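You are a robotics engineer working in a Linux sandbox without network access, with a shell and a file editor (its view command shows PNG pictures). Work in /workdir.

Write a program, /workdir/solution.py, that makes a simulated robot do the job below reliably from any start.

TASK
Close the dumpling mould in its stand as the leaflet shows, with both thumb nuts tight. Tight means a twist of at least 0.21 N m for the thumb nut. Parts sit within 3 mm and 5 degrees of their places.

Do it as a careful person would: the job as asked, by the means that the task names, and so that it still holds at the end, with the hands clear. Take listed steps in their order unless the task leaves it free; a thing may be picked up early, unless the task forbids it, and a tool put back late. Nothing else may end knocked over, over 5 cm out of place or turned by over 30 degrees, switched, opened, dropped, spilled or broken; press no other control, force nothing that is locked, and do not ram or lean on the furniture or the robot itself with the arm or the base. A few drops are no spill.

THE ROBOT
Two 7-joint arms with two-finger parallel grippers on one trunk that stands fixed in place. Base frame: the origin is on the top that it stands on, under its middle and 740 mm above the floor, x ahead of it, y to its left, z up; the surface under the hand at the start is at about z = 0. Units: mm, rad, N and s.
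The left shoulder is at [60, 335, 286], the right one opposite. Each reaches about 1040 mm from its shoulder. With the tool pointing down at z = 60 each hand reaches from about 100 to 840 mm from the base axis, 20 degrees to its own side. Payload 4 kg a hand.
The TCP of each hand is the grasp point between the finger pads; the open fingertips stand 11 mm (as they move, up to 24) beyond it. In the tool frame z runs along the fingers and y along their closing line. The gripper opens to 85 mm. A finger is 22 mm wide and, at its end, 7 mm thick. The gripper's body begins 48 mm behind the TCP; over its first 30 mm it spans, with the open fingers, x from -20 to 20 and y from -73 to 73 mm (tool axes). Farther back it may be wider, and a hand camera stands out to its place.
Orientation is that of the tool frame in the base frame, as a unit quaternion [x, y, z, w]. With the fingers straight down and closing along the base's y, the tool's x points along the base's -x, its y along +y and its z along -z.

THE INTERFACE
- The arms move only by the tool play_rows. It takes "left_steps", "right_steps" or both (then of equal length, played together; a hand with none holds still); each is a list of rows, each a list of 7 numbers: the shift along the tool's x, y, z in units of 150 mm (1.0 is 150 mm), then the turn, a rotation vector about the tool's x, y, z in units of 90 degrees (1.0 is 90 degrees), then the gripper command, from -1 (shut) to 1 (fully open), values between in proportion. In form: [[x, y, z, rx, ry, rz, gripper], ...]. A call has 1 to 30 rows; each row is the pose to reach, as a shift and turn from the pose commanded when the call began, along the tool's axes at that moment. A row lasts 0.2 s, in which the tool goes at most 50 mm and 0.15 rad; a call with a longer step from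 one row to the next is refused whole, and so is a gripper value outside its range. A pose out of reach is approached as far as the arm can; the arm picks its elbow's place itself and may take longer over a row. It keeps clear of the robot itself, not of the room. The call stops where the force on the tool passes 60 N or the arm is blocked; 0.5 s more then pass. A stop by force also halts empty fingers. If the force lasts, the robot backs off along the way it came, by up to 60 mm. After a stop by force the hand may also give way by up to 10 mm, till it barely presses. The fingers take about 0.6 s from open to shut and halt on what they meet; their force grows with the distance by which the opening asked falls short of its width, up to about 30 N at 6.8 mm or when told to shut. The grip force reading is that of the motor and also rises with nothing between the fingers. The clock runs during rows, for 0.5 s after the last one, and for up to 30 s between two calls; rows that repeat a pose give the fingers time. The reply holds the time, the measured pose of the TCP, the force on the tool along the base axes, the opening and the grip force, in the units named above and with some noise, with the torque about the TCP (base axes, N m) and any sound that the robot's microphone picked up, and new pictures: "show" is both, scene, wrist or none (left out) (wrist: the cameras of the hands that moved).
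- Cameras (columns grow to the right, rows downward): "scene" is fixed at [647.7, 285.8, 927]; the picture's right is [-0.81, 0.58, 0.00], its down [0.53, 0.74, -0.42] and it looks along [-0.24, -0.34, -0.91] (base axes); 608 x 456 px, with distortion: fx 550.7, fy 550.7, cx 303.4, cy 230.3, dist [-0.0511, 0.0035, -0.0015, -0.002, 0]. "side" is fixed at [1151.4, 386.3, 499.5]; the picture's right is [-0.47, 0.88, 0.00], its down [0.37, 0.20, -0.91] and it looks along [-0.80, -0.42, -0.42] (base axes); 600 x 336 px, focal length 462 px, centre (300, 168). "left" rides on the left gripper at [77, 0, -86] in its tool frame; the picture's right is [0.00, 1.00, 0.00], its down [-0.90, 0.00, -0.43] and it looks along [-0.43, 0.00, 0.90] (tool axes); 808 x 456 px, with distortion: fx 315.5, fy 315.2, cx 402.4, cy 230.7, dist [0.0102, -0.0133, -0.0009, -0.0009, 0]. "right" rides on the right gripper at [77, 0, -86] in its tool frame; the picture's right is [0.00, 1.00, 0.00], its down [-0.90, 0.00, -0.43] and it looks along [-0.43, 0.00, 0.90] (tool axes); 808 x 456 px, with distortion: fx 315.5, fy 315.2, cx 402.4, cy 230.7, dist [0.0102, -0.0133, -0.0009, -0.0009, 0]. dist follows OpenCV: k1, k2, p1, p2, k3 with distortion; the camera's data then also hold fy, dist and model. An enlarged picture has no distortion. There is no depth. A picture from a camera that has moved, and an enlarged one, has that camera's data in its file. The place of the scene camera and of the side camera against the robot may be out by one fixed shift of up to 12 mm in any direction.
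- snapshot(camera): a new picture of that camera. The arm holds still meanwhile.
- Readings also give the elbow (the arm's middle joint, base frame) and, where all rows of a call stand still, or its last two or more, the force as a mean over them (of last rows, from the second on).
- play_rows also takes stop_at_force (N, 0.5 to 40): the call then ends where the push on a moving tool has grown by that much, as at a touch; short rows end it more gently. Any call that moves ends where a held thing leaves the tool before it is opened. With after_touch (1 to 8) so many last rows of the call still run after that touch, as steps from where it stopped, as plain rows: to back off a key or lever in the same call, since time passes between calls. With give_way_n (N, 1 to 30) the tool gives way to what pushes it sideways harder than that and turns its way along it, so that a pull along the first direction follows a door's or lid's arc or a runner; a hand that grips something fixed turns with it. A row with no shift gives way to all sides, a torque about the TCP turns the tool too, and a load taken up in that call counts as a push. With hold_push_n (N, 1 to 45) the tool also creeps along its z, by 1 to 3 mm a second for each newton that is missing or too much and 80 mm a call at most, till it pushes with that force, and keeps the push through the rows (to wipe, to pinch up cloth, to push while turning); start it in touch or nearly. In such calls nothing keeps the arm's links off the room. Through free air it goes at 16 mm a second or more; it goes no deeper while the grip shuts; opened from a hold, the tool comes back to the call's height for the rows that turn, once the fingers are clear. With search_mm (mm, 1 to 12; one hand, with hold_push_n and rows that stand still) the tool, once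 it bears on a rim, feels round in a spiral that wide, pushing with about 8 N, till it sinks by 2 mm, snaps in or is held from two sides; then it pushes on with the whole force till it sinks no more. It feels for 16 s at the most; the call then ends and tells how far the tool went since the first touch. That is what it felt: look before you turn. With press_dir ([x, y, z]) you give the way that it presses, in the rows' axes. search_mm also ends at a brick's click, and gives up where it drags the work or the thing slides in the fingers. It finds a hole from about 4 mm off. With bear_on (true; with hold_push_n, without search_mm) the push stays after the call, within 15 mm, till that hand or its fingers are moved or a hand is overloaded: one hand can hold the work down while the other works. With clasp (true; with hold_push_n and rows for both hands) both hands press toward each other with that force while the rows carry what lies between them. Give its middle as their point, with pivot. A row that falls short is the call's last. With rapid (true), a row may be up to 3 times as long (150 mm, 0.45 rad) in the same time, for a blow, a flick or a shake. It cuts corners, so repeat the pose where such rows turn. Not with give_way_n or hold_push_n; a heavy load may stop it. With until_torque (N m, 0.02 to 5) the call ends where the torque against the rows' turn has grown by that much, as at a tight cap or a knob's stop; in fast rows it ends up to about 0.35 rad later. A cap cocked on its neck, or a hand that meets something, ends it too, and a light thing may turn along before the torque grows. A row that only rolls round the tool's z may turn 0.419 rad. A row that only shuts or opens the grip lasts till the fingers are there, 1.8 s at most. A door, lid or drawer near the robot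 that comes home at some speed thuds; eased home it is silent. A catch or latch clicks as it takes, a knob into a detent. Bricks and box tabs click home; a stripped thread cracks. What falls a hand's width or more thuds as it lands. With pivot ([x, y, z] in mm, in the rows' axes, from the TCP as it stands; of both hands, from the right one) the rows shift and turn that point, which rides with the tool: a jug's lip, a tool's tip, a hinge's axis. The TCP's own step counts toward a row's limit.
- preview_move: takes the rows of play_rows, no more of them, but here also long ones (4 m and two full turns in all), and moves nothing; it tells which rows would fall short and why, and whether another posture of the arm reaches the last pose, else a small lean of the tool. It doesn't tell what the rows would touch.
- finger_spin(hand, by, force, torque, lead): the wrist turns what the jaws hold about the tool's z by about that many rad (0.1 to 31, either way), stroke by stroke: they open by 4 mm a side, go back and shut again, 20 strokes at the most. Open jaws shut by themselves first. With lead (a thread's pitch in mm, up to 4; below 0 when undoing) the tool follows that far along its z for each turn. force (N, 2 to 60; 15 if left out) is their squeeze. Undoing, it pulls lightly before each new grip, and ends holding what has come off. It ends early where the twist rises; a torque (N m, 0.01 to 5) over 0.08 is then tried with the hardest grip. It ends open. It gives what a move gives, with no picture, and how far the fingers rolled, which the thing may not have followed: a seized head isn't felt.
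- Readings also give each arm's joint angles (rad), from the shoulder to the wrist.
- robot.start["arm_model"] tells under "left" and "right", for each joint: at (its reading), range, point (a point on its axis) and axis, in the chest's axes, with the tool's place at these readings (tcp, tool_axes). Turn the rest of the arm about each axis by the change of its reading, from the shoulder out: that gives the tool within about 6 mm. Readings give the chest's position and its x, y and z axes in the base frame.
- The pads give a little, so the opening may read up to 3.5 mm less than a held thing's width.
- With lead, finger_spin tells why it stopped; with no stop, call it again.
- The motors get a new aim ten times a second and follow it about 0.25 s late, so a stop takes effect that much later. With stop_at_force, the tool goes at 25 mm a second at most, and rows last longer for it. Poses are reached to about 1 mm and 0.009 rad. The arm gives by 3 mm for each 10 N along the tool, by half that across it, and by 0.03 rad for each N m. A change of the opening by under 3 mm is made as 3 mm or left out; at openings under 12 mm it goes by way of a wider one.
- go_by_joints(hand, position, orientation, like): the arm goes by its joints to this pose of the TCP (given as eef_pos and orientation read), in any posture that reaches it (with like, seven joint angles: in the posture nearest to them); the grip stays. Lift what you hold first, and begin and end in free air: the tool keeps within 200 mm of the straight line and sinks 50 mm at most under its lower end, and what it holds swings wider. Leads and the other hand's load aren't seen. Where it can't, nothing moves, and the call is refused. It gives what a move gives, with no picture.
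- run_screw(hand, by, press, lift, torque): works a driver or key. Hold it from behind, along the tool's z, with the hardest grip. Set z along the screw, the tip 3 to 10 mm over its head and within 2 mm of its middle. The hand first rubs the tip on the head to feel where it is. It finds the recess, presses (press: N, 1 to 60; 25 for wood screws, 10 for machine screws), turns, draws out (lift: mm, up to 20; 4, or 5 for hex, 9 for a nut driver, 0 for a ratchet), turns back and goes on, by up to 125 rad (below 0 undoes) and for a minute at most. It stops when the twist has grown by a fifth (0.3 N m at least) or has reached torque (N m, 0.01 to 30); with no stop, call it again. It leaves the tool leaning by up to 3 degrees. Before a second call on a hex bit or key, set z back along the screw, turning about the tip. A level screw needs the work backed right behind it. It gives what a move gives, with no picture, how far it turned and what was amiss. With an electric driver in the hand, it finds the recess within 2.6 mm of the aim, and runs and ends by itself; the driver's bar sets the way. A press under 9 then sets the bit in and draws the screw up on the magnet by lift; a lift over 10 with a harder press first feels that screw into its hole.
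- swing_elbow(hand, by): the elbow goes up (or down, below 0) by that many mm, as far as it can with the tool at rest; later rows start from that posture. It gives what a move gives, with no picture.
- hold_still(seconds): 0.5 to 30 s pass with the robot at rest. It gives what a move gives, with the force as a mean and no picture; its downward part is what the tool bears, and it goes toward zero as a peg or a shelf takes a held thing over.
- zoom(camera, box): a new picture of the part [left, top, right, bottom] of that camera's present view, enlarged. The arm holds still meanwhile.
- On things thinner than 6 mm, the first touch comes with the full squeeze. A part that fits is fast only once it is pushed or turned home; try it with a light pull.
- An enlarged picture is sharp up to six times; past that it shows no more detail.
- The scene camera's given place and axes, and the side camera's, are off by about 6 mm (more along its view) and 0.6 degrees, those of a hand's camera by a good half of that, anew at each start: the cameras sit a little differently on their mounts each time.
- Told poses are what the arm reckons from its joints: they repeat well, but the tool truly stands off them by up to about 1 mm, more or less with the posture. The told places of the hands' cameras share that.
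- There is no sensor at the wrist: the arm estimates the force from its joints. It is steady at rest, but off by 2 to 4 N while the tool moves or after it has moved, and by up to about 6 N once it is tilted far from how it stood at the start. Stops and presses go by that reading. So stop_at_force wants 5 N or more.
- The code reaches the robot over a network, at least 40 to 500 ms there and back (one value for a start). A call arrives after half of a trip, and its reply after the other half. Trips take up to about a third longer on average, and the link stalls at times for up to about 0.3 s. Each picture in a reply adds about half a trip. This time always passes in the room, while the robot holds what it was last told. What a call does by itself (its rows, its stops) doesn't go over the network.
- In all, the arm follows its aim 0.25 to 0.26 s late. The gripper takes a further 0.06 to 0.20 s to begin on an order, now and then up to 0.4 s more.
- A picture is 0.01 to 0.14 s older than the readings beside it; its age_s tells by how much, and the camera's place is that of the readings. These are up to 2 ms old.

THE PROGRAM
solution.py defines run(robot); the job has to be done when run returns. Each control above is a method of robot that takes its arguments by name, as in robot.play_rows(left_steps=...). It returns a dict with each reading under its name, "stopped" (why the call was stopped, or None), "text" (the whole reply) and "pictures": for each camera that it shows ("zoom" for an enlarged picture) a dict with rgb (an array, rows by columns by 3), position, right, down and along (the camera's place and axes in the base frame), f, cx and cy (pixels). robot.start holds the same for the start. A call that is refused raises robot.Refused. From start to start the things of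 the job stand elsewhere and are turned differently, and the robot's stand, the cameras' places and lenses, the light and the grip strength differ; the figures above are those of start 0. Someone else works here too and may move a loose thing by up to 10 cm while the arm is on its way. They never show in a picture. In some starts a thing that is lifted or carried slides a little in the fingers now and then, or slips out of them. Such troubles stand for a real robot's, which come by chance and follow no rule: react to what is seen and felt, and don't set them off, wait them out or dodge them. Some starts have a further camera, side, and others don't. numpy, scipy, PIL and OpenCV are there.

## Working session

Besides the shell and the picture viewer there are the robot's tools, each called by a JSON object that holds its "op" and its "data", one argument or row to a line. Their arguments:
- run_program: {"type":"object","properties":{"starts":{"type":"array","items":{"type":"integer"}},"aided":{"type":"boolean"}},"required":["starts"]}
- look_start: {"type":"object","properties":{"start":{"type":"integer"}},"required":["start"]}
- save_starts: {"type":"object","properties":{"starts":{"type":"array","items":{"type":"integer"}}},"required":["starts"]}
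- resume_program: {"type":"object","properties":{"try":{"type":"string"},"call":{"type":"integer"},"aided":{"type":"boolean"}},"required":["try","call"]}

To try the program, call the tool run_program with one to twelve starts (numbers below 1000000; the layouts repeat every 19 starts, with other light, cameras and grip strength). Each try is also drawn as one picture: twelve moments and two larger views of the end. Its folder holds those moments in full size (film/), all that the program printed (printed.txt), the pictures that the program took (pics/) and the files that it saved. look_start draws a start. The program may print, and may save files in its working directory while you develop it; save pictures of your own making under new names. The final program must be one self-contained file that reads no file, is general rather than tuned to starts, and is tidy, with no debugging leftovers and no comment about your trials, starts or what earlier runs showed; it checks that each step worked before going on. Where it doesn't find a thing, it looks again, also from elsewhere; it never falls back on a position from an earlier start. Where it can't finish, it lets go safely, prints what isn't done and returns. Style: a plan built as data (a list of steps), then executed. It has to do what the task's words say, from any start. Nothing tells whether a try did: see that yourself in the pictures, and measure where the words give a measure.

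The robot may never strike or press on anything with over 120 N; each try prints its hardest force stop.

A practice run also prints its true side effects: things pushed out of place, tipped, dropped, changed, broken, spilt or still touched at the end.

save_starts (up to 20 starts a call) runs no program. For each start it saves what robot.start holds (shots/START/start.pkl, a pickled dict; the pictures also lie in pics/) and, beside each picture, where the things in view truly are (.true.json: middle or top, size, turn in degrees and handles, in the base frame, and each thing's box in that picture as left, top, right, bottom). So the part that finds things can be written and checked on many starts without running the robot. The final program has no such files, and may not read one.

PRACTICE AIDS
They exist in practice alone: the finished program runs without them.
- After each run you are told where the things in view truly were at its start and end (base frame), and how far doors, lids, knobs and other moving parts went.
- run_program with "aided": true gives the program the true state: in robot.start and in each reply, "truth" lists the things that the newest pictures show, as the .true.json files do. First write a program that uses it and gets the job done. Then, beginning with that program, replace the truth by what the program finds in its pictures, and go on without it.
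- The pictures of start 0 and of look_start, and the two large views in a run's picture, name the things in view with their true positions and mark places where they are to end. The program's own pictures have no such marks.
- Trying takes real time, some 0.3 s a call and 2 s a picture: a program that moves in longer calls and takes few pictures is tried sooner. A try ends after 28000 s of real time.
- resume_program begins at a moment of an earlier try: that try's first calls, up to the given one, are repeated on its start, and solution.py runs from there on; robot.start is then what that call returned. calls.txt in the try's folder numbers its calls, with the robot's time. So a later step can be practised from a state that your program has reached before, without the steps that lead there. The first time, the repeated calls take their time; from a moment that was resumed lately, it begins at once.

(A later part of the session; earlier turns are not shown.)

```bash
cd /workdir/dev; cat src/5_cell.py
```

```text
# ---------------------------------------------------------------- the work cell

# seat: (x, z, yaw) in the stand's frame; path: the (x, z) stations that lead there.
Part = namedtuple("Part", "name shape seat path")
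Grasp = namedtuple("Grasp", "tool width margin cost plumb")

TABLE = Body(np.eye(4), [Solid((-2000, 2000), (-2000, 2000), (-100, 0))])
WORK_AREA, WORK_RADIUS = (520, 40), 520
PITCH, STROKE, TIGHT = 1.25, 110 * DEG, 0.21
NUT_WIDTH, NUT_GRIP = 30, 30
SAG = 0.8  # share of a twist that is left in the soft pads when the reading is taken
ON_TABLE = (6, 6, 0.3, 0.002, 0.002, 0.2)
NUDGES = [(0, 0), (0, 0), (0.7, 0), (0, 0.8), (0, -0.8), (-0.7, 0), (1.2, 0.6), (1.2, -0.6),
          (0, 1.5), (0, -1.5), (-1.2, 0.6), (-1.2, -0.6)]


def seat_of(part):
    x, z, yaw = part.seat
    return pose(x, 0, z, yaw)


def turns_of(shape, hold):
    """The turns about its own axis with which a held part may go into its seat."""
    if shape is NUT:
        return [pose(yaw=side + STROKE / 2 - heading(inv(hold))) for side in (0, math.pi)]
    return [np.eye(4), HALF_TURN] if shape is PLATE else [np.eye(4)]


def grasps(shape):
    """The ways to hold an upright part, the best first."""
    yaws = np.arange(12) * 30 * DEG
    if shape is PLATE:
        holds = [(pose(0, 0, 33, yaw), 42, 0.8 * abs(math.cos(yaw)), True) for yaw in yaws]
    elif shape is NUT:
        holds = [(pose(0, 0, NUT_GRIP, yaw), NUT_WIDTH, 0, True) for yaw in yaws]
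    else:
        holds = [(pose(0, 0, 40, yaw), 52, 0, True) for yaw in yaws[::6]]
        holds += [(pose(0, y, 40, yaw), 27, 1.5, False) for y in (-14, 14) for yaw in yaws[3::6]]
    found = [Grasp(frame @ DOWN @ turn(y=lean * DEG), width, margin, cost + abs(lean) / 20 + (margin < 18),
                   square and lean == 0)
             for frame, width, cost, square in holds
             for lean in (0, 12, -12, 24, -24, 36, -36, 48, -48) for margin in (18, 9)]
    return sorted(found, key=lambda grasp: grasp.cost)


class Cell:
    """The two arms, and what is known about the things on the table."""

    def __init__(self, robot, parts):
        self.robot, self.parts = robot, parts
        self.arms = [Arm(robot, hand) for hand in ("left", "right")]
        self.active = None
        self.leaflet = self.stand = None
        self.loose, self.seated, self.tight = [], [], []

    # ------------------------------------------------------------ what is where

    def fixtures(self, but=None):
        """The leaflet, the stand and what is in it."""
        bodies = [] if self.leaflet is None else [body(LEAFLET, self.leaflet)]
        if self.stand is not None:
            bodies.append(body(STAND, self.stand))
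            bodies += [body(part.shape, self.stand @ seat_of(part)) for part in self.seated if part is not but]
        return bodies

    def obstacles(self, but=None):
        return self.fixtures() + [body(shape, frame) for shape, frame in self.loose if frame is not but]

    def missing(self, shape):
        """How many things of this shape belong on the table just now."""
        held = [arm.load for arm in self.arms if arm.load]
        return (sum(part.shape is shape for part in self.parts)
                - sum(thing.shape is shape for thing in self.seated + held))

    def spot(self, shape, views, known):
        """Rough places of a shape, from pictures taken far off."""
        count = 1 if shape is STAND else self.missing(shape)
        places = search(shape, views, WORK_AREA, WORK_RADIUS, 3 if shape is NUT else 5, known, count)
        return [frame for score, frame in places if score > (0.15 if shape.colour else 0.4)]

    def detect(self, shape, view, around, radius, known, count=1):
        """Exact places of a shape on the table, from a hand's picture."""
        found = []
        for score, guess in search(shape, [view], around, radius, 2.5, known, count + 1):
            if score > 0.3:
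                doubt = np.add(ON_TABLE, (0, 0, 4, 0.006, 0.006, 0)) if view.mount is None else ON_TABLE
                result = fit(shape, view, guess, doubt, known, reach=5)
                if result.quality > 0.6 and result.count > 30:
                    found.append(result)
        return found[:count]

    def refresh(self, view, around):
        """Bring the loose parts that this picture shows up to date; returns them."""
        seen = []
        for shape in (PINK, BLUE, PLATE, NUT):
            count = self.missing(shape)
            for result in self.detect(shape, view, around, 220, self.fixtures(), count) if count else ():
                stale = [frame for kind, frame in self.loose if kind is shape]
                if len(stale) >= count:
                    stale = [frame for frame in stale if not any(frame is new for _, new in seen)]
                    old = min(stale, key=lambda frame: apart(frame, result.frame))
                else:
                    old = next((frame for frame in stale if apart(frame, result.frame) < 28), None)
                self.forget(old)
                self.loose.append((shape, result.frame))
                seen.append(self.loose[-1])
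        return seen

    def forget(self, place):
        self.loose = [(shape, frame) for shape, frame in self.loose if frame is not place]

    def survey(self):
        """With both arms out of the way, find everything afresh."""
        for arm in self.arms:
            self.park(arm)
        scene = View(self.robot.snapshot(camera="scene")["pictures"]["scene"])
        known = [body(LEAFLET, self.leaflet)]
        stands = self.spot(STAND, [scene], known)
        if stands and (self.stand is None or apart(stands[0], self.stand) > 35):
            self.stand = stands[0]
        self.loose = [(shape, frame) for shape in (PINK, BLUE, PLATE, NUT) if self.missing(shape)
                      for frame in self.spot(shape, [scene], self.fixtures())]

    def find_leaflet(self):
        start = self.robot.start["pictures"]
        hands = [View(start[arm.hand], None, [Body(arm.tool, gripper(arm.gap))]) for arm in self.arms]
        score, rough = search(LEAFLET, [View(start["scene"]), *hands], (480, 0), WORK_RADIUS, 12)[0]
        self.leaflet = search(LEAFLET, hands, rough[:2, 3], 40, 4)[0][1]

    # ------------------------------------------------------------ getting about

    def travel(self, arm, goals, but=None):
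        """Take the arm to the first of these poses to which there is a clear way."""
        if self.active not in (None, arm):
            self.park(self.active)
        bodies = self.obstacles(but)
        for goal in goals:
            if arm.strain(goal) is not None and room(goal, arm.opening or arm.gap, bodies, arm.load) > 3:
                route = plan_route(arm, goal, bodies)
                if route:
                    self.active = arm
                    if arm.follow(route) > 1.0:
                        arm.glide(goal)
                    return
        raise Trouble(f"the {arm.hand} arm has no clear way to its goal")

    def park(self, arm):
        """Swing an arm out to its own side."""
        home = (300, math.copysign(520, arm.chain.shoulder[1]), 380)
        self.active = None
        if norm(arm.tool[:3, 3] - home) > 20:
            (x0, y0, _), (x1, y1, _) = np.array([arm.tool[:3, 3], home]) - arm.chain.shoulder
            yaw = heading(arm.aim) + math.atan2(y1, x1) - math.atan2(y0, x0)
            self.travel(arm, [pose(*home, yaw + k * 45 * DEG) @ DOWN for k in (0, 1, -1, 2, -2)])
            self.active = None

    def viewpoints(self, arm, place, yaws):
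        """Tool poses from which the camera looks down on a place."""
        out = place[:3, 3] - arm.chain.shoulder
        axis = np.array([out[1], -out[0], 0]) / norm(out[:2])
        for lean in np.array([0, 12, 24, 36]) * DEG:
            for yaw in yaws:
                yield pose(*place[:2, 3]) @ turn(*(lean * axis)) @ pose(z=CRUISE / math.cos(lean), yaw=yaw) @ DOWN

    def nearest_arm(self, *places):
        """The arm that reaches all the places best; the one at work if that will do."""
        def awkwardness(arm):
            spans = [norm(place[:2, 3] - arm.chain.shoulder[:2]) for place in places]
            return (sum(max(0, span - 680) + 5 * max(0, 275 - span) + 0.01 * span for span in spans)
                    + 10 * (arm is not self.active))
        return min(self.arms, key=awkwardness)

    # ------------------------------------------------------------ the stand

    def sight_stand(self, view, known=()):
        """Bring the stand's pose up to date from a hand's picture."""
        known = [body(LEAFLET, self.leaflet), *known]
        contents = self.fixtures()[2:]
        doubt = np.add(ON_TABLE, (0, 0, 4, 0.006, 0.006, 0)) if view.mount is None else ON_TABLE
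        result = fit(STAND, view, self.stand, doubt, known + contents)
        if result.quality < (0.5 if apart(result.frame, self.stand) < 1.5 else 0.7):
            score, guess = search(STAND, [view], self.stand[:2, 3], 160, 2.5, known)[0]
            if abs(wrap(yaw_of(guess) - yaw_of(self.stand))) > math.pi / 2:
                guess = guess @ HALF_TURN
            for _ in range(2):
                contents = [body(part.shape, guess @ seat_of(part)) for part in self.seated]
                result = fit(STAND, view, guess, doubt, known + contents, reach=6)
                if marks_agree(view, result.frame) > -0.5:
                    break
                guess = result.frame @ HALF_TURN
        elif marks_agree(view, result.frame) < -0.5:
            result = fit(STAND, view, result.frame @ HALF_TURN, doubt, known + contents)
        if result.quality < 0.5 or result.count < 30:
            raise Trouble("the stand is not where it was")
        self.stand = pose(*result.frame[:2, 3], 0, yaw_of(result.frame))
        return result

    def calibrate(self, arm):
        """Learn how the arm's camera sits, from three views of the stand."""
        arm.opening, sightings = 85, []
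        way = -arm.chain.winding * math.copysign(1, arm.joints[6])
        yaw = heading(arm.aim)
        for _ in range(3):
            self.travel(arm, self.viewpoints(arm, self.stand, [yaw, yaw + 0.5, yaw - 0.5]))
            view = arm.look()
            sightings.append((view, self.sight_stand(view)))
            yaw = heading(arm.aim) + way * 80 * DEG
        mount, stand, misfit = calibrate(sightings)
        if misfit > 0.6:
            raise Trouble("the stand moved while the camera was being calibrated")
        arm.mount, self.stand = mount, stand

    # ------------------------------------------------------------ loose parts

    def inspect(self, shape, guess):
        """Look at a part's supposed place from above; its exact pose, or None."""
        arm = self.nearest_arm(guess, self.stand)
        if arm.mount is None:
            self.calibrate(arm)
        for _ in range(3):
            yaws = yaw_of(guess) + np.array([0, math.pi]) if shape.colour else heading(arm.aim) + np.arange(8) * 45 * DEG
            yaws = sorted(yaws, key=lambda yaw: abs(wrap(yaw - heading(arm.aim))))
            self.travel(arm, self.viewpoints(arm, guess, yaws))
            view = arm.look()
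            seen = [frame for kind, frame in self.refresh(view, guess[:2, 3]) if kind is shape]
            if not seen:
                return None
            frame = min(seen, key=lambda frame: apart(frame, guess))
            near, guess = apart(frame, guess) < 45, frame
            turned = facing(view, shape, frame) if shape.colour else frame
            if near and turned is not None:
                frame[:] = turned
                return frame
        return None

    def find(self, shape):
        """The exact pose of a loose part of this shape."""
        for again in (False, True):
            if again:
                self.survey()
            guesses = [frame for kind, frame in self.loose if kind is shape]
            for guess in sorted(guesses, key=lambda frame: apart(frame, self.stand)):
                frame = self.inspect(shape, guess)
                if frame is not None:
                    return frame
                self.forget(guess)
        raise Trouble(f"the {shape.name} can't be found")

    def pick_cost(self, arm, shape, frame, grasp):
        """What speaks against taking the part this way; None if it can't be done."""
        tool, opening = frame @ grasp.tool, grasp.width + grasp.margin
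        gap = min(room(tool @ pose(z=-back), opening, self.obstacles(frame)) for back in (0, 20, 40))
        if gap < 2.5 or room(tool, opening, [TABLE, body(shape, frame)]) < 1:
            return None
        strain = arm.strain(tool)
        return None if strain is None else grasp.cost + strain + max(0, 12 - gap) / 5 + 1.5 * (arm is not self.active)

    def seat_choice(self, arm, part, hold, width):
        """The best (cost, turn) for seating a part that is held like this; None if none."""
        choices = []
        others = self.fixtures(but=part)
        for spin in turns_of(part.shape, hold):
            tool = self.stand @ seat_of(part) @ spin @ inv(hold)
            tools = [tool, *rolls(tool, STROKE)] if part.shape is NUT else [tool]
            gap = min(room(tool, width + 9, others) for tool in tools)
            strains = [arm.strain(tools[k]) if gap > 0.5 else None for k in {0, len(tools) - 1}]
            if None not in strains:
                choices.append((max(strains) + max(0, 9 - gap) / 5, spin))
        return min(choices, key=lambda choice: choice[0], default=None)

    def choose_grasp(self, part, frame):
        """The best (arm, grasp, direct); unless direct, the part has to be moved first."""
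        best, choice = math.inf, None
        for grasp in grasps(part.shape):
            if grasp.cost >= best:
                break
            for arm in self.arms:
                cost = self.pick_cost(arm, part.shape, frame, grasp)
                if cost is None or cost >= best:
                    continue
                seat = grasp.plumb and self.seat_choice(arm, part, inv(grasp.tool), grasp.width)
                cost += seat[0] if seat else 6
                if cost < best:
                    best, choice = cost, (arm, grasp, bool(seat))
        if choice is None:
            raise Trouble(f"there is no way to take hold of the {part.name}")
        return choice

    def pick(self, arm, shape, frame, grasp):
        """Take a part up, making sure on the way that it is still there."""
        if arm.mount is None:
            self.calibrate(arm)
        arm.opening = grasp.width + grasp.margin
        self.travel(arm, [frame @ grasp.tool @ pose(z=-38)], but=frame)
        for back in (38, 0):
            if back == 0 and not arm.feel(frame @ grasp.tool, step=5):
                raise Trouble(f"the fingers met something beside the {shape.name}")
            result = fit(shape, arm.look(), frame, ON_TABLE, self.obstacles(frame))
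            if result.quality < 0.5 or apart(result.frame, frame) > 4:
                raise Trouble(f"the {shape.name} has moved")
            if back:
                frame[:] = result.frame
                arm.glide(frame @ grasp.tool @ pose(z=-back))
        arm.grip(0)
        if abs(arm.gap - grasp.width) > 3.5:
            raise Trouble(f"the fingers missed the {shape.name}")
        self.forget(frame)
        arm.load = Load(shape, inv(arm.tool) @ frame, grasp.width)
        arm.follow(blend(arm.aim, pose(z=25) @ arm.aim, 12))

    def sight_load(self, arm, view):
        """Bring up to date how the part lies in the fingers."""
        shape, hold, _ = arm.load
        axes = np.abs(hold[:3, :3].T)
        doubt = np.r_[axes @ (4, 2, 4), axes @ (0.01, 0.1, 0.03)]
        slips = itertools.product((0, -12, 12, -25, 25), (0, 5, 10, -5), (0, -6, 6))
        best = None
        for pitch, z, x in sorted(slips, key=lambda slip: norm(np.divide(slip, (2, 1, 1)))):
            guess = arm.tool @ pose(x, 0, z + 12) @ turn(y=pitch * DEG) @ pose(z=-12) @ hold
            result = fit(shape, view, guess, doubt, self.fixtures())
            if best is None or result.quality > best.quality:
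                best = result
            if best.quality > 0.75:
                break
        if best.quality < 0.5:
            raise Trouble(f"it is unclear how the {shape.name} lies in the fingers")
        arm.load = arm.load._replace(hold=inv(arm.tool) @ best.frame)
        return body(shape, best.frame)

    def let_go(self, arm):
        arm.load = None
        arm.grip(min(85, arm.gap + 10))
        arm.follow(blend(arm.aim, arm.aim @ pose(z=-40), 20))

    def free_places(self, arm):
        """Poses on the open table for the held part, where both arms can work on it."""
        shape, hold, width = arm.load
        now, bodies = arm.aim @ hold, self.obstacles()
        points = np.vstack([solid.grid(14) for solid in shape.solids])
        places = [pose(x, y, 0, yaw_of(now) + k * 45 * DEG)
                  for x in range(240, 570, 30) for y in range(-240, 250, 30) for k in range(8)]

        def cost(place):
            spans = [norm(place[:2, 3] - other.chain.shoulder[:2]) for other in self.arms]
            return (apart(place, now) + 60 * abs(wrap(yaw_of(place) - yaw_of(now)))
                    + sum(3 * max(0, span - 640) + 3 * max(0, 320 - span) for span in spans))

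        for margin in (45, 20):
            for place in sorted(places, key=cost):
                if (clearance(apply(place, points), bodies) > margin
                        and room(place @ inv(hold), width + 10, bodies) > 10
                        and arm.strain(place @ inv(hold)) is not None):
                    yield place

    def put_down(self, arm):
        """Stand the held part on a free place of the table."""
        self.travel(arm, (pose(z=30) @ place @ inv(arm.load.hold) for place in self.free_places(arm)))
        now = arm.aim @ arm.load.hold
        place = pose(*now[:2, 3], 0, yaw_of(now))
        self.sight_load(arm, arm.look())
        arm.glide(pose(z=8) @ place @ inv(arm.load.hold))
        arm.feel(pose(z=-1.5) @ place @ inv(arm.load.hold))
        self.loose.append((arm.load.shape, place))
        self.let_go(arm)

    def fetch(self, part):
        """Get the part into a hand that can seat it."""
        for _ in range(3):
            frame = self.find(part.shape)
            arm, grasp, direct = self.choose_grasp(part, frame)
            self.pick(arm, part.shape, frame, grasp)
            if direct:
                return arm
            self.put_down(arm)
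        raise Trouble(f"the {part.name} can't be brought within reach")

    # ------------------------------------------------------------ assembling

    def stations(self, arm, part, spin, nudge=(0, 0)):
        """The tool's poses along a part's way into its seat."""
        return [self.stand @ pose(x + nudge[0], nudge[1], z, part.seat[2]) @ spin @ inv(arm.load.hold)
                for x, z in part.path]

    def sight_both(self, arm):
        view = arm.look()
        self.sight_stand(view, [self.sight_load(arm, view)])

    def bring(self, arm, part):
        """Hover with the part over its seat; returns the turn with which it will go in."""
        for _ in range(3):
            choice = self.seat_choice(arm, part, arm.load.hold, arm.load.width)
            if choice is None:
                raise Trouble(f"the {part.name} can't be seated as it is held")
            hover = raised(self.stations(arm, part, choice[1])[0])
            if apart(hover, arm.aim) > 25 or abs(wrap(heading(hover) - heading(arm.aim))) > 0.5:
                self.travel(arm, [hover])
            else:
                arm.glide(hover)
            self.sight_both(arm)
            if apart(self.stations(arm, part, choice[1])[0], hover) < 4:
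                return choice[1]
        raise Trouble(f"the {part.name} won't stay over its seat")

    def insert(self, arm, part, spin):
        """Lead the part along its path, and try a little aside where it is blocked."""
        reached, last = 0, len(part.path) - 1
        for nudge in NUDGES:
            arm.glide(self.stations(arm, part, spin, nudge)[reached], step=15)
            self.sight_both(arm)
            stations = self.stations(arm, part, spin, nudge)
            arm.glide(stations[reached])
            while reached < last and arm.feel(stations[reached + 1]):
                reached += 1
            if reached == last:
                self.sight_load(arm, arm.look())
                if (arm.tool @ arm.load.hold)[2, 3] < part.path[-1][1] + 3.2:
                    return
                reached -= 1
        raise Trouble(f"the {part.name} won't go into its seat")

    def is_seated(self, view, part):
        """Whether the picture shows the part in its seat."""
        seat = self.stand @ seat_of(part)
        result = fit(part.shape, view, seat, (1.5, 1.5, 3, 0.02, 0.02, 0.03), self.fixtures(but=part), reach=3)
        error = untwist(inv(seat) @ result.frame)
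        return result.quality > 0.5 and norm(error[:3]) < 3 and norm(error[3:]) < 4 * DEG

    def place(self, part):
        """Put a half or the plate into its seat."""
        arm = self.fetch(part)
        self.insert(arm, part, self.bring(arm, part))
        self.let_go(arm)
        self.seated.append(part)
        arm.glide(raised(arm.aim))
        view = arm.look()
        self.sight_stand(view)
        if not self.is_seated(view, part):
            self.seated.remove(part)
            raise Trouble(f"the {part.name} does not sit right")

    # ------------------------------------------------------------ the nuts

    def nut_height(self, arm, part):
        """Look at a stud; how far above its seat the nut on it stands."""
        view = arm.look()
        self.sight_stand(view)
        seat = self.stand @ seat_of(part)
        result = max((fit(NUT, view, seat @ pose(z=z), (0.3, 0.3, 3, 0.01, 0.01, 0.001), self.fixtures(but=part), 2.5)
                      for z in (0, 4, 8)), key=lambda result: result.quality)
        x, y, height = (inv(seat) @ result.frame)[:3, 3]
        if result.quality < 0.5 or math.hypot(x, y) > 2 or not -2 < height < 11:
            self.seated.remove(part)
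            raise Trouble(f"the {part.name} is not on its stud")
        return height

    def start_nut(self, part):
        """Set a nut on its stud and give it a first turn."""
        arm = self.fetch(part)
        self.insert(arm, part, self.bring(arm, part))
        arm.roll(STROKE)
        self.let_go(arm)
        self.seated.append(part)
        arm.glide(raised(arm.aim))
        self.nut_height(arm, part)

    def reach_nut(self, part):
        """Put open fingers round a nut on its stud; returns the arm, its pose at the seat, and the height."""
        hold = inv(pose(z=NUT_GRIP) @ DOWN)
        choices = [(choice[0] + (arm is not self.active), arm, choice[1]) for arm in self.arms
                   for choice in [self.seat_choice(arm, part, hold, NUT_WIDTH)] if choice]
        if not choices:
            raise Trouble(f"the {part.name} is out of reach")
        _, arm, spin = min(choices, key=lambda choice: choice[0])
        if arm.mount is None:
            self.calibrate(arm)
        arm.opening = NUT_WIDTH + 9
        self.travel(arm, [raised(self.stand @ seat_of(part) @ spin @ inv(hold))])
        height = self.nut_height(arm, part)
        seat = self.stand @ seat_of(part) @ spin @ inv(hold)
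        arm.glide(pose(z=height + 14) @ seat, 15)
        if not arm.feel(pose(z=height) @ seat, step=5):
            raise Trouble(f"the fingers met something beside the {part.name}")
        return arm, seat, height

    def tighten(self, part):
        """Run a nut down stroke by stroke, then wring it with the pads slipping."""
        arm, seat, height = self.reach_nut(part)
        idle, loaded, halts, twist = [], [], 0, 0.0
        for _ in range(45):
            arm.regrip(pose(z=max(0.0, height)) @ seat, NUT_WIDTH)
            idle.append(arm.torque)
            if loaded or halts > 2 or (halts and height < 0.6) or height < -1.2:
                for _ in range(8):
                    arm.roll(8 * DEG)
                    loaded.append(arm.torque)
                twist = (np.mean(loaded) - np.mean(idle)) / SAG
                if twist < 0.5 * TIGHT:
                    loaded, halts, height = [], 0, max(height, -0.6)
                elif len(loaded) >= (16 if twist > 1.5 * TIGHT else 24 if twist > 1.1 * TIGHT else 40):
                    break
            else:
                halts = halts + 1 if arm.roll(STROKE, until_torque=0.28) else 0
                height -= PITCH * wrap(heading(seat) - heading(arm.tool)) / (2 * math.pi)
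        self.let_go(arm)
        arm.glide(raised(arm.aim))
        if self.nut_height(arm, part) > 1.5 or not loaded:
            raise Trouble(f"the {part.name} has not come down on the plate")
        print(f"The {part.name} is {'tight' if twist >= TIGHT else 'down, but not shown tight,'} at {twist:.2f} N m.")
        self.tight.append(part)

    # ------------------------------------------------------------ beginning and end

    def begin(self, _):
        self.find_leaflet()
        self.survey()

    def withdraw(self):
        for arm in self.arms:
            self.park(arm)

    def recover(self):
        """After trouble: empty the hands safely and lift them."""
        for arm in self.arms:
            if arm.load:
                arm.follow(blend(arm.aim, raised(arm.aim), 15))
                self.put_down(arm)
            elif arm.tool[2, 3] < CRUISE - 5:
                arm.grip(max(arm.opening, min(85, arm.gap + 10)))
                arm.glide(raised(arm.aim), 20)
```

```bash
cd /workdir/dev; cat src/6_plan.py; cat build.sh devlog.py notight.py ed.py t_log.py t_fit.py util.py; ls
```

```text
# ---------------------------------------------------------------- the plan

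PINK_HALF = Part("pink half", PINK, (-13.3, FLOOR, 0),
                 [(-11, RIM + 6), (-11, RIM - 5), (-11, FLOOR + 2), (-13.7, FLOOR + 2), (-13.7, FLOOR - 1)])
BLUE_HALF = Part("blue half", BLUE, (13, FLOOR, math.pi),
                 [(14.3, SHOULDER + 6), (14.3, SHOULDER - 7), (14.3, RIM + 6), (13, RIM + 3),
                  (13, RIM - 5), (13, FLOOR - 1)])
FUNNEL_PLATE = Part("funnel plate", PLATE, (0, SHOULDER, 0),
                    [(0, STUD_TOP + 5), (0, STUD_TOP - 6), (0, SHOULDER - 1)])
NUTS = [Part(f"thumb nut by the {colour} half", NUT, (x, SHOULDER + PLATE_THICKNESS, 0),
             [(x, STUD_TOP + 5), (x, STUD_TOP - 4.2)])
        for colour, x in (("pink", -STUD_X), ("blue", STUD_X))]

PARTS = [PINK_HALF, BLUE_HALF, FUNNEL_PLATE, *NUTS]

# A step is done once its part is in the cell's list named by record; it waits for its needs to be seated.
Step = namedtuple("Step", "task action part record needs")

PLAN = [
    Step("put the pink half in the stand", Cell.place, PINK_HALF, "seated", []),
    Step("slide the blue half down beside it", Cell.place, BLUE_HALF, "seated", [PINK_HALF]),
    Step("lay the funnel plate on", Cell.place, FUNNEL_PLATE, "seated", [PINK_HALF, BLUE_HALF]),
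    Step("start the first thumb nut", Cell.start_nut, NUTS[0], "seated", [FUNNEL_PLATE]),
    Step("start the second thumb nut", Cell.start_nut, NUTS[1], "seated", [FUNNEL_PLATE]),
    Step("tighten the first thumb nut", Cell.tighten, NUTS[0], "tight", [NUTS[0]]),
    Step("tighten the second thumb nut", Cell.tighten, NUTS[1], "tight", [NUTS[1]]),
]
ATTEMPTS = 4


def run(robot):
    cell = Cell(robot, PARTS)
    troubles = (Trouble, robot.Refused)
    attempts = {step.task: 0 for step in PLAN}

    def undone():
        return [step for step in PLAN if step.part not in getattr(cell, step.record)]

    cell.begin(None)
    while True:
        ready = [step for step in undone()
                 if attempts[step.task] < ATTEMPTS and all(part in cell.seated for part in step.needs)]
        if not ready:
            break
        step = ready[0]
        attempts[step.task] += 1
        try:
            step.action(cell, step.part)
        except troubles as trouble:
            print(f"Could not {step.task}: {trouble}.")
            try:
                cell.recover()
            except troubles as trouble:
                print(f"Could not recover: {trouble}.")
    cell.withdraw()
    for step in undone():
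        print(f"Not done: {step.task}.")
#!/bin/bash
# build.sh [final | dev [extra files]]
cd /workdir/dev; mode=$1; shift
if [ "$mode" = final ]; then cat src/*.py > ../solution.py; else cat src/*.py "$@" devlog.py > ../solution.py; fi
python3 -m py_compile ../solution.py && wc -l ../solution.py; python3 -m pyflakes ../solution.py 2>/dev/null
# ---- development only
import pickle as _pk, time as _time
np.set_printoptions(suppress=True,precision=2,linewidth=200)
_LOG=[]
def _show(F): return np.r_[F[:3,3],yaw_of(F)/DEG,tilt_of(F)/DEG]
class _Spy:
    def __init__(s,r): s._r=r; s.start=r.start; s.Refused=r.Refused; s.state={k:v for k,v in r.start.items() if k not in('pictures','text','truth')}; s.n=0; s.t=0; s.old={}
    def resume(s,run,upto):
        import glob
        folder=glob.glob(f'/workdir/runs/{run}*')[0]
        L=_pk.load(open(folder+'/log.pkl','rb'))
        s.start=_pk.load(open(folder+'/start.pkl','rb')) if glob.glob(folder+'/start.pkl') else _pk.load(open('/workdir/shots/'+folder.split('start')[-1]+'/start.pkl','rb'))
        s.old={d['n']:d for d in L if d['n']<=upto}
    def __getattr__(s,name):
        f=getattr(s._r,name)
        def g(**kw):
            if s.n+1 in s.old:
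                d=s.old[s.n+1]; assert d['call']==name,(d['n'],d['call'],name)
                r=dict(d['state'],stopped=d['stopped'],text=d['text'] or '',truth=d['truth'],pictures={c:dict(p,rgb=cv2.imdecode(np.frombuffer(p['rgb'],np.uint8),1)) for c,p in d.get('pictures',{}).items()})
                if s.n+1==len(s.old): print('======== live from here')
            else: r=f(**kw)
            s.n+=1; s.t=r.get('t',s.t)
            if 'left_eef_pos' in r: s.state={k:v for k,v in r.items() if k not in('pictures','text','truth')}
            d={'call':name,'n':s.n,'kw':kw,'state':s.state,'stopped':r.get('stopped'),'truth':r.get('truth'),'text':r.get('text') if name!='play_rows' or r.get('stopped') or 'sound' in r.get('text','') else None}
            if r.get('pictures'):
                d['tag']=s.n; d['pictures']={c:dict(p,rgb=cv2.imencode('.png',p['rgb'])[1].tobytes()) for c,p in r['pictures'].items()}
            _LOG.append(d)
            if r.get('stopped'): print(f'      [{s.n}] STOPPED',r['stopped'][:150])
            for k in r:
                if 'sound' in k or 'heard' in k: print(f'      [{s.n}] {k}',r[k])
            return r
        return g
_SPY=[None]
def _fmt(x):
    if isinstance(x,Arm): return x.hand
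    if isinstance(x,(Shape,Part)): return x.name
    if isinstance(x,Fit): return f'Fit({_show(x.frame)} q{x.quality:.2f} n{x.count})'
    if isinstance(x,Grasp): return f'Grasp({_show(x.tool@DOWN)} w{x.width} m{x.margin} c{x.cost:.1f})'
    if isinstance(x,Body): return f'Body({_show(x.frame)})'
    if isinstance(x,np.ndarray): return str(_show(x if x[2,2]>0 else x@DOWN)) if x.shape==(4,4) else str(x)
    if isinstance(x,(list,tuple)): return '('+', '.join(_fmt(v) for v in x)+')'
    if isinstance(x,(float,np.floating)): return f'{x:.2f}'
    if isinstance(x,(int,str,bool,np.bool_)) or x is None: return str(x)
    return '_'
def _trace(cls,name,after=None):
    f=getattr(cls,name,None)
    if f is None: return
    def g(self,*a,**k):
        s=_SPY[0]; args=', '.join(_fmt(x) for x in (a[:1] if name=='travel' else a))
        try: r=f(self,*a,**k)
        except Trouble as e:
            print(f'  [{s.n} t{s.t:.0f}] {name}({args}) !! {e}'); raise
        print(f'  [{s.n} t{s.t:.0f}] {name}({args}) -> {_fmt(r)}', after(self,*a) if after else '')
        return r
    setattr(cls,name,g)
def _arm(c,arm,*a): return f'at {_show(arm.tool@DOWN)} q7 {arm.joints[6]:.2f} gap {arm.gap}'
_trace(Cell,'find_leaflet',lambda c:_fmt(c.leaflet))
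_trace(Cell,'survey',lambda c:_fmt(c.stand)+_fmt(c.loose))
_trace(Cell,'travel',_arm)
_trace(Cell,'calibrate',lambda c,arm:f'{arm.mount[:3]} {arm.mount[3:]/DEG} {_fmt(c.stand)}')
for _n in('sight_stand','refresh','inspect','choose_grasp','put_down','is_seated','recover','place','insert','nut_height','tighten','audit','locate_fallen','start_nut'): _trace(Cell,_n)
_trace(Cell,'pick',_arm)
_trace(Cell,'sight_load',lambda c,arm,v:f'hold {untwist(arm.load.hold@DOWN)[:3]} {untwist(DOWN@arm.load.hold)[3:]/DEG}')
_trace(Arm,'feel',lambda arm,t,*a:f'err {arm.tool[:3,3]-t[:3,3]} F {_SPY[0].state[arm.hand+"_force"]}')
_roll=Arm.roll
def _r(arm,angle,**k):
    h=heading(arm.tool); t=arm.torque; r=_roll(arm,angle,**k)
    if abs(angle)>.2: print(f'    roll {wrap(h-heading(arm.tool))/DEG:.0f} z {arm.tool[2,3]:.1f} T {t} {arm.torque} F {_SPY[0].state[arm.hand+"_force"]} q7 {arm.joints[6]:.2f}')
    else: print(f'    T {arm.torque}',end='')
    return r
Arm.roll=_r
_run=run
def run(robot):
    _SPY[0]=_Spy(robot); t0=_time.process_time()
    if 'RESUME' in globals(): _SPY[0].resume(*RESUME)
    _pk.dump(_SPY[0].start,open('start.pkl','wb'))
    import contextlib, io, sys
    out=open('trace.txt','w',buffering=1)
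    try:
        with contextlib.redirect_stdout(out): _run(_SPY[0])
    finally:
        out.close(); print(''.join(l for l in open('trace.txt') if not l.startswith(' ')),end='')
        print('cpu',round(_time.process_time()-t0),'calls',_SPY[0].n)
        _pk.dump(_LOG,open('log.pkl','wb'))

PLAN[:]=PLAN[:5]
ATTEMPTS=3
def sub(path, old, new, count=1):
    path='/workdir/dev/'+path
    s=open(path).read(); assert old in s, (path, old); open(path,'w').write(s.replace(old,new,count))
def between(path, a, b, new):
    path='/workdir/dev/'+path
    s=open(path).read(); i=s.index(a); j=s.index(b,i); open(path,'w').write(s[:i]+new+s[j:])
G,S,V,A,C,P=('src/'+n+'.py' for n in('1_geometry','2_shapes','3_vision','4_arms','5_cell','6_plan'))
from t_fit import *
L=load(sys.argv[1]); a=int(sys.argv[2]); b=int(sys.argv[3])
for e in L:
    if a<=e['n']<=b:
        st=e['state']; hs=[h for h in('left','right') if h+'_steps' in e['kw'] or e['kw'].get('hand')==h]
        for h in hs:
            rows=e['kw'].get(h+'_steps')
            print(e['n'],st['t'],e['call'],h,len(rows) if rows else '',np.array(rows[-1])*[150,150,150,90,90,90,1] if rows else e['kw'],{k:v for k,v in e['kw'].items() if 'steps' not in k and rows},show(toolpose(st,h)@DOWN),'F',st[h+'_force'],'Tz',st[h+'_ft_torque'][2],'gap',st[h+'_finger_gap'],np.array(st[h+'_joint angles']),e['stopped'] or '')
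        if not hs: print(e['n'],e['call'],e['kw'])
import time,sys
src=''.join(open(f'src/{n}').read() for n in ('1_geometry.py','2_shapes.py','3_vision.py')); exec(src)
from util import *
np.set_printoptions(suppress=True,precision=2,linewidth=200)
def toolpose(st,h='left'):
    T=pose(*st[h+'_eef_pos']); T[:3,:3]=Rotation.from_quat(st[h+'_orientation']).as_matrix(); return T
def mkview(P,tag,mount=None,h='left'):
    p,st=P[tag]; return View(p,mount,[Body(toolpose(st,h),gripper(st[h+'_finger_gap']))])
def draw(view,items,k=2,crop=None,known=()):
    im=cv2.resize(view.rgb.astype('u1'),None,fx=k,fy=k,interpolation=cv2.INTER_CUBIC)
    allp=[]
    for shape,f in items:
        e=shape.edges(apply(inv(f.frame),view.eye)); X=apply(f.frame,e[:,:3])
        s=view.sees(X,[*known]+([] if shape.colour else [body(shape,f.frame)]))
        px=view.project(X[s]); allp.append(px)
        for u in px: cv2.circle(im,tuple(((u+.5)*k-.5).round().astype(int)),1,(255,0,0),-1)
        if f.matches is not None:
            for u in f.matches[1]: cv2.circle(im,tuple(((u+.5)*k-.5).round().astype(int)),1,(0,255,0),-1)
    if crop:
        c=(np.vstack(allp).min(0)+np.vstack(allp).max(0))/2*k
        x=int(np.clip(c[0]-crop[0]/2,0,im.shape[1]-crop[0])); y=int(np.clip(c[1]-crop[1]/2,0,im.shape[0]-crop[1]))
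        im=im[y:y+crop[1],x:x+crop[0]]
    return im
def show(F): return np.r_[F[:3,3],yaw_of(F)/DEG,tilt_of(F)/DEG]
FLAT=(6,6,.3,.002,.002,.1)
def cal(P,tags,around,verbose=True):
    S=[]
    for t in tags:
        v=mkview(P,t); t0=time.time()
        sc,g=search(STAND,[v],around,50,2.5)[0]; t1=time.time()
        f=fit(STAND,v,g,(6,6,4,.01,.01,.1),reach=6); m=marks_agree(v,f.frame)
        if m<0: f=fit(STAND,v,f.frame@pose(yaw=math.pi),(6,6,4,.01,.01,.1),reach=2)
        if verbose: print(t,'%.2f'%sc,show(g),show(f.frame),'q %.2f n %d marks %.2f  t %.2f %.2f'%(f.quality,f.count,m,t1-t0,time.time()-t1))
        S.append((v,f))
    m,F,rms=calibrate(S); print('mount',m[:3],m[3:]/DEG,'stand',show(F),rms)
    return m,F,S
if __name__=='__main__':
    for run,around,n in (('003',(545,20),7),('004',(426,44),4)):
        P=pics(load(run))
        m,F,S=cal(P,[f'stand{i}' for i in range(1,n)]+(['stand0'] if run=='004' else []),around)
        mz,Fz,Sz=cal(P,[f'standz{i}' for i in range(1,n)]+(['standz0'] if run=='004' else []),around,False)
        for sub in itertools.combinations(range(min(4,len(S))),3):
            m3,F3,r=calibrate([S[i] for i in sub]); print('   ',sub,m3[:3],m3[3:]/DEG,show(F3))
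        for sub in itertools.combinations(range(min(4,len(S))),2):
            m3,F3,r=calibrate([S[i] for i in sub]); print('   ',sub,m3[:3],m3[3:]/DEG,show(F3))
        for t in P:
            if t.startswith('stand'):
                v=mkview(P,t,m); f=fit(STAND,v,F@pose(2,-2,0,.02),FLAT); print('  ',t,show(inv(F)@f.frame),'%.2f'%f.quality,f.count)
        if run=='004': mont([draw(v,[(STAND,f)],2,(800,600)) for v,f in S],'a',2)
def mount_of(run,hand):
    import re,glob
    m=re.findall(r'calibrate\('+hand+r'\) -> None \[(.*?)\] \[(.*?)\] \[(.*?)\]',open(glob.glob(f'/workdir/runs/{run}*/trace.txt')[0]).read())[-1]
    s=np.array(m[2].split(),float)
    return np.r_[np.array(m[0].split(),float),np.array(m[1].split(),float)*DEG], pose(s[0],s[1],0,s[3]*DEG)
import pickle, cv2, numpy as np, glob
def load(run):
    f=glob.glob(f'/workdir/runs/{run}*/log.pkl')[0]
    L=pickle.load(open(f,'rb'))
    for d in L:
        for c,p in (d.get('pictures') or {}).items():
            if isinstance(p.get('rgb'),bytes): p['rgb']=cv2.imdecode(np.frombuffer(p['rgb'],np.uint8),1)
    return L
def pics(L): return {d['tag']:(list(d['pictures'].values())[0],d['state']) for d in L if d.get('tag') and d.get('pictures')}
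def mont(ims,out,cols=2,scale=1,labels=None):
    ims=[np.ascontiguousarray(i[:,:,::-1]) for i in ims]
    if labels:
        for i,l in zip(ims,labels): cv2.putText(i,str(l),(5,22),0,0.7,(0,0,255),2)
    h=max(i.shape[0] for i in ims); w=max(i.shape[1] for i in ims)
    ims=[cv2.copyMakeBorder(i,0,h-i.shape[0],0,w-i.shape[1],0) for i in ims]
    while len(ims)%cols: ims.append(np.zeros_like(ims[0]))
    m=np.vstack([np.hstack(ims[k:k+cols]) for k in range(0,len(ims),cols)])
    if scale!=1: m=cv2.resize(m,None,fx=scale,fy=scale,interpolation=cv2.INTER_AREA if scale<1 else cv2.INTER_CUBIC)
    cv2.imwrite('/workdir/pics/'+out+'.png',m)
base0.py
base1.py
build.sh
col.py
devlog.py
dims.py
ed.py
exp1.py
exp2.py
exp3.py
exp4.py
exp5.py
exp6.py
exp7.py
exp8.py
exp9.py
kin.py
notight.py
src
t_fit.py
t_fit2.py
t_fit3.py
t_ik.py
t_list.py
t_log.py
t_misc.py
t_survey.py
t_v.py
util.py
```

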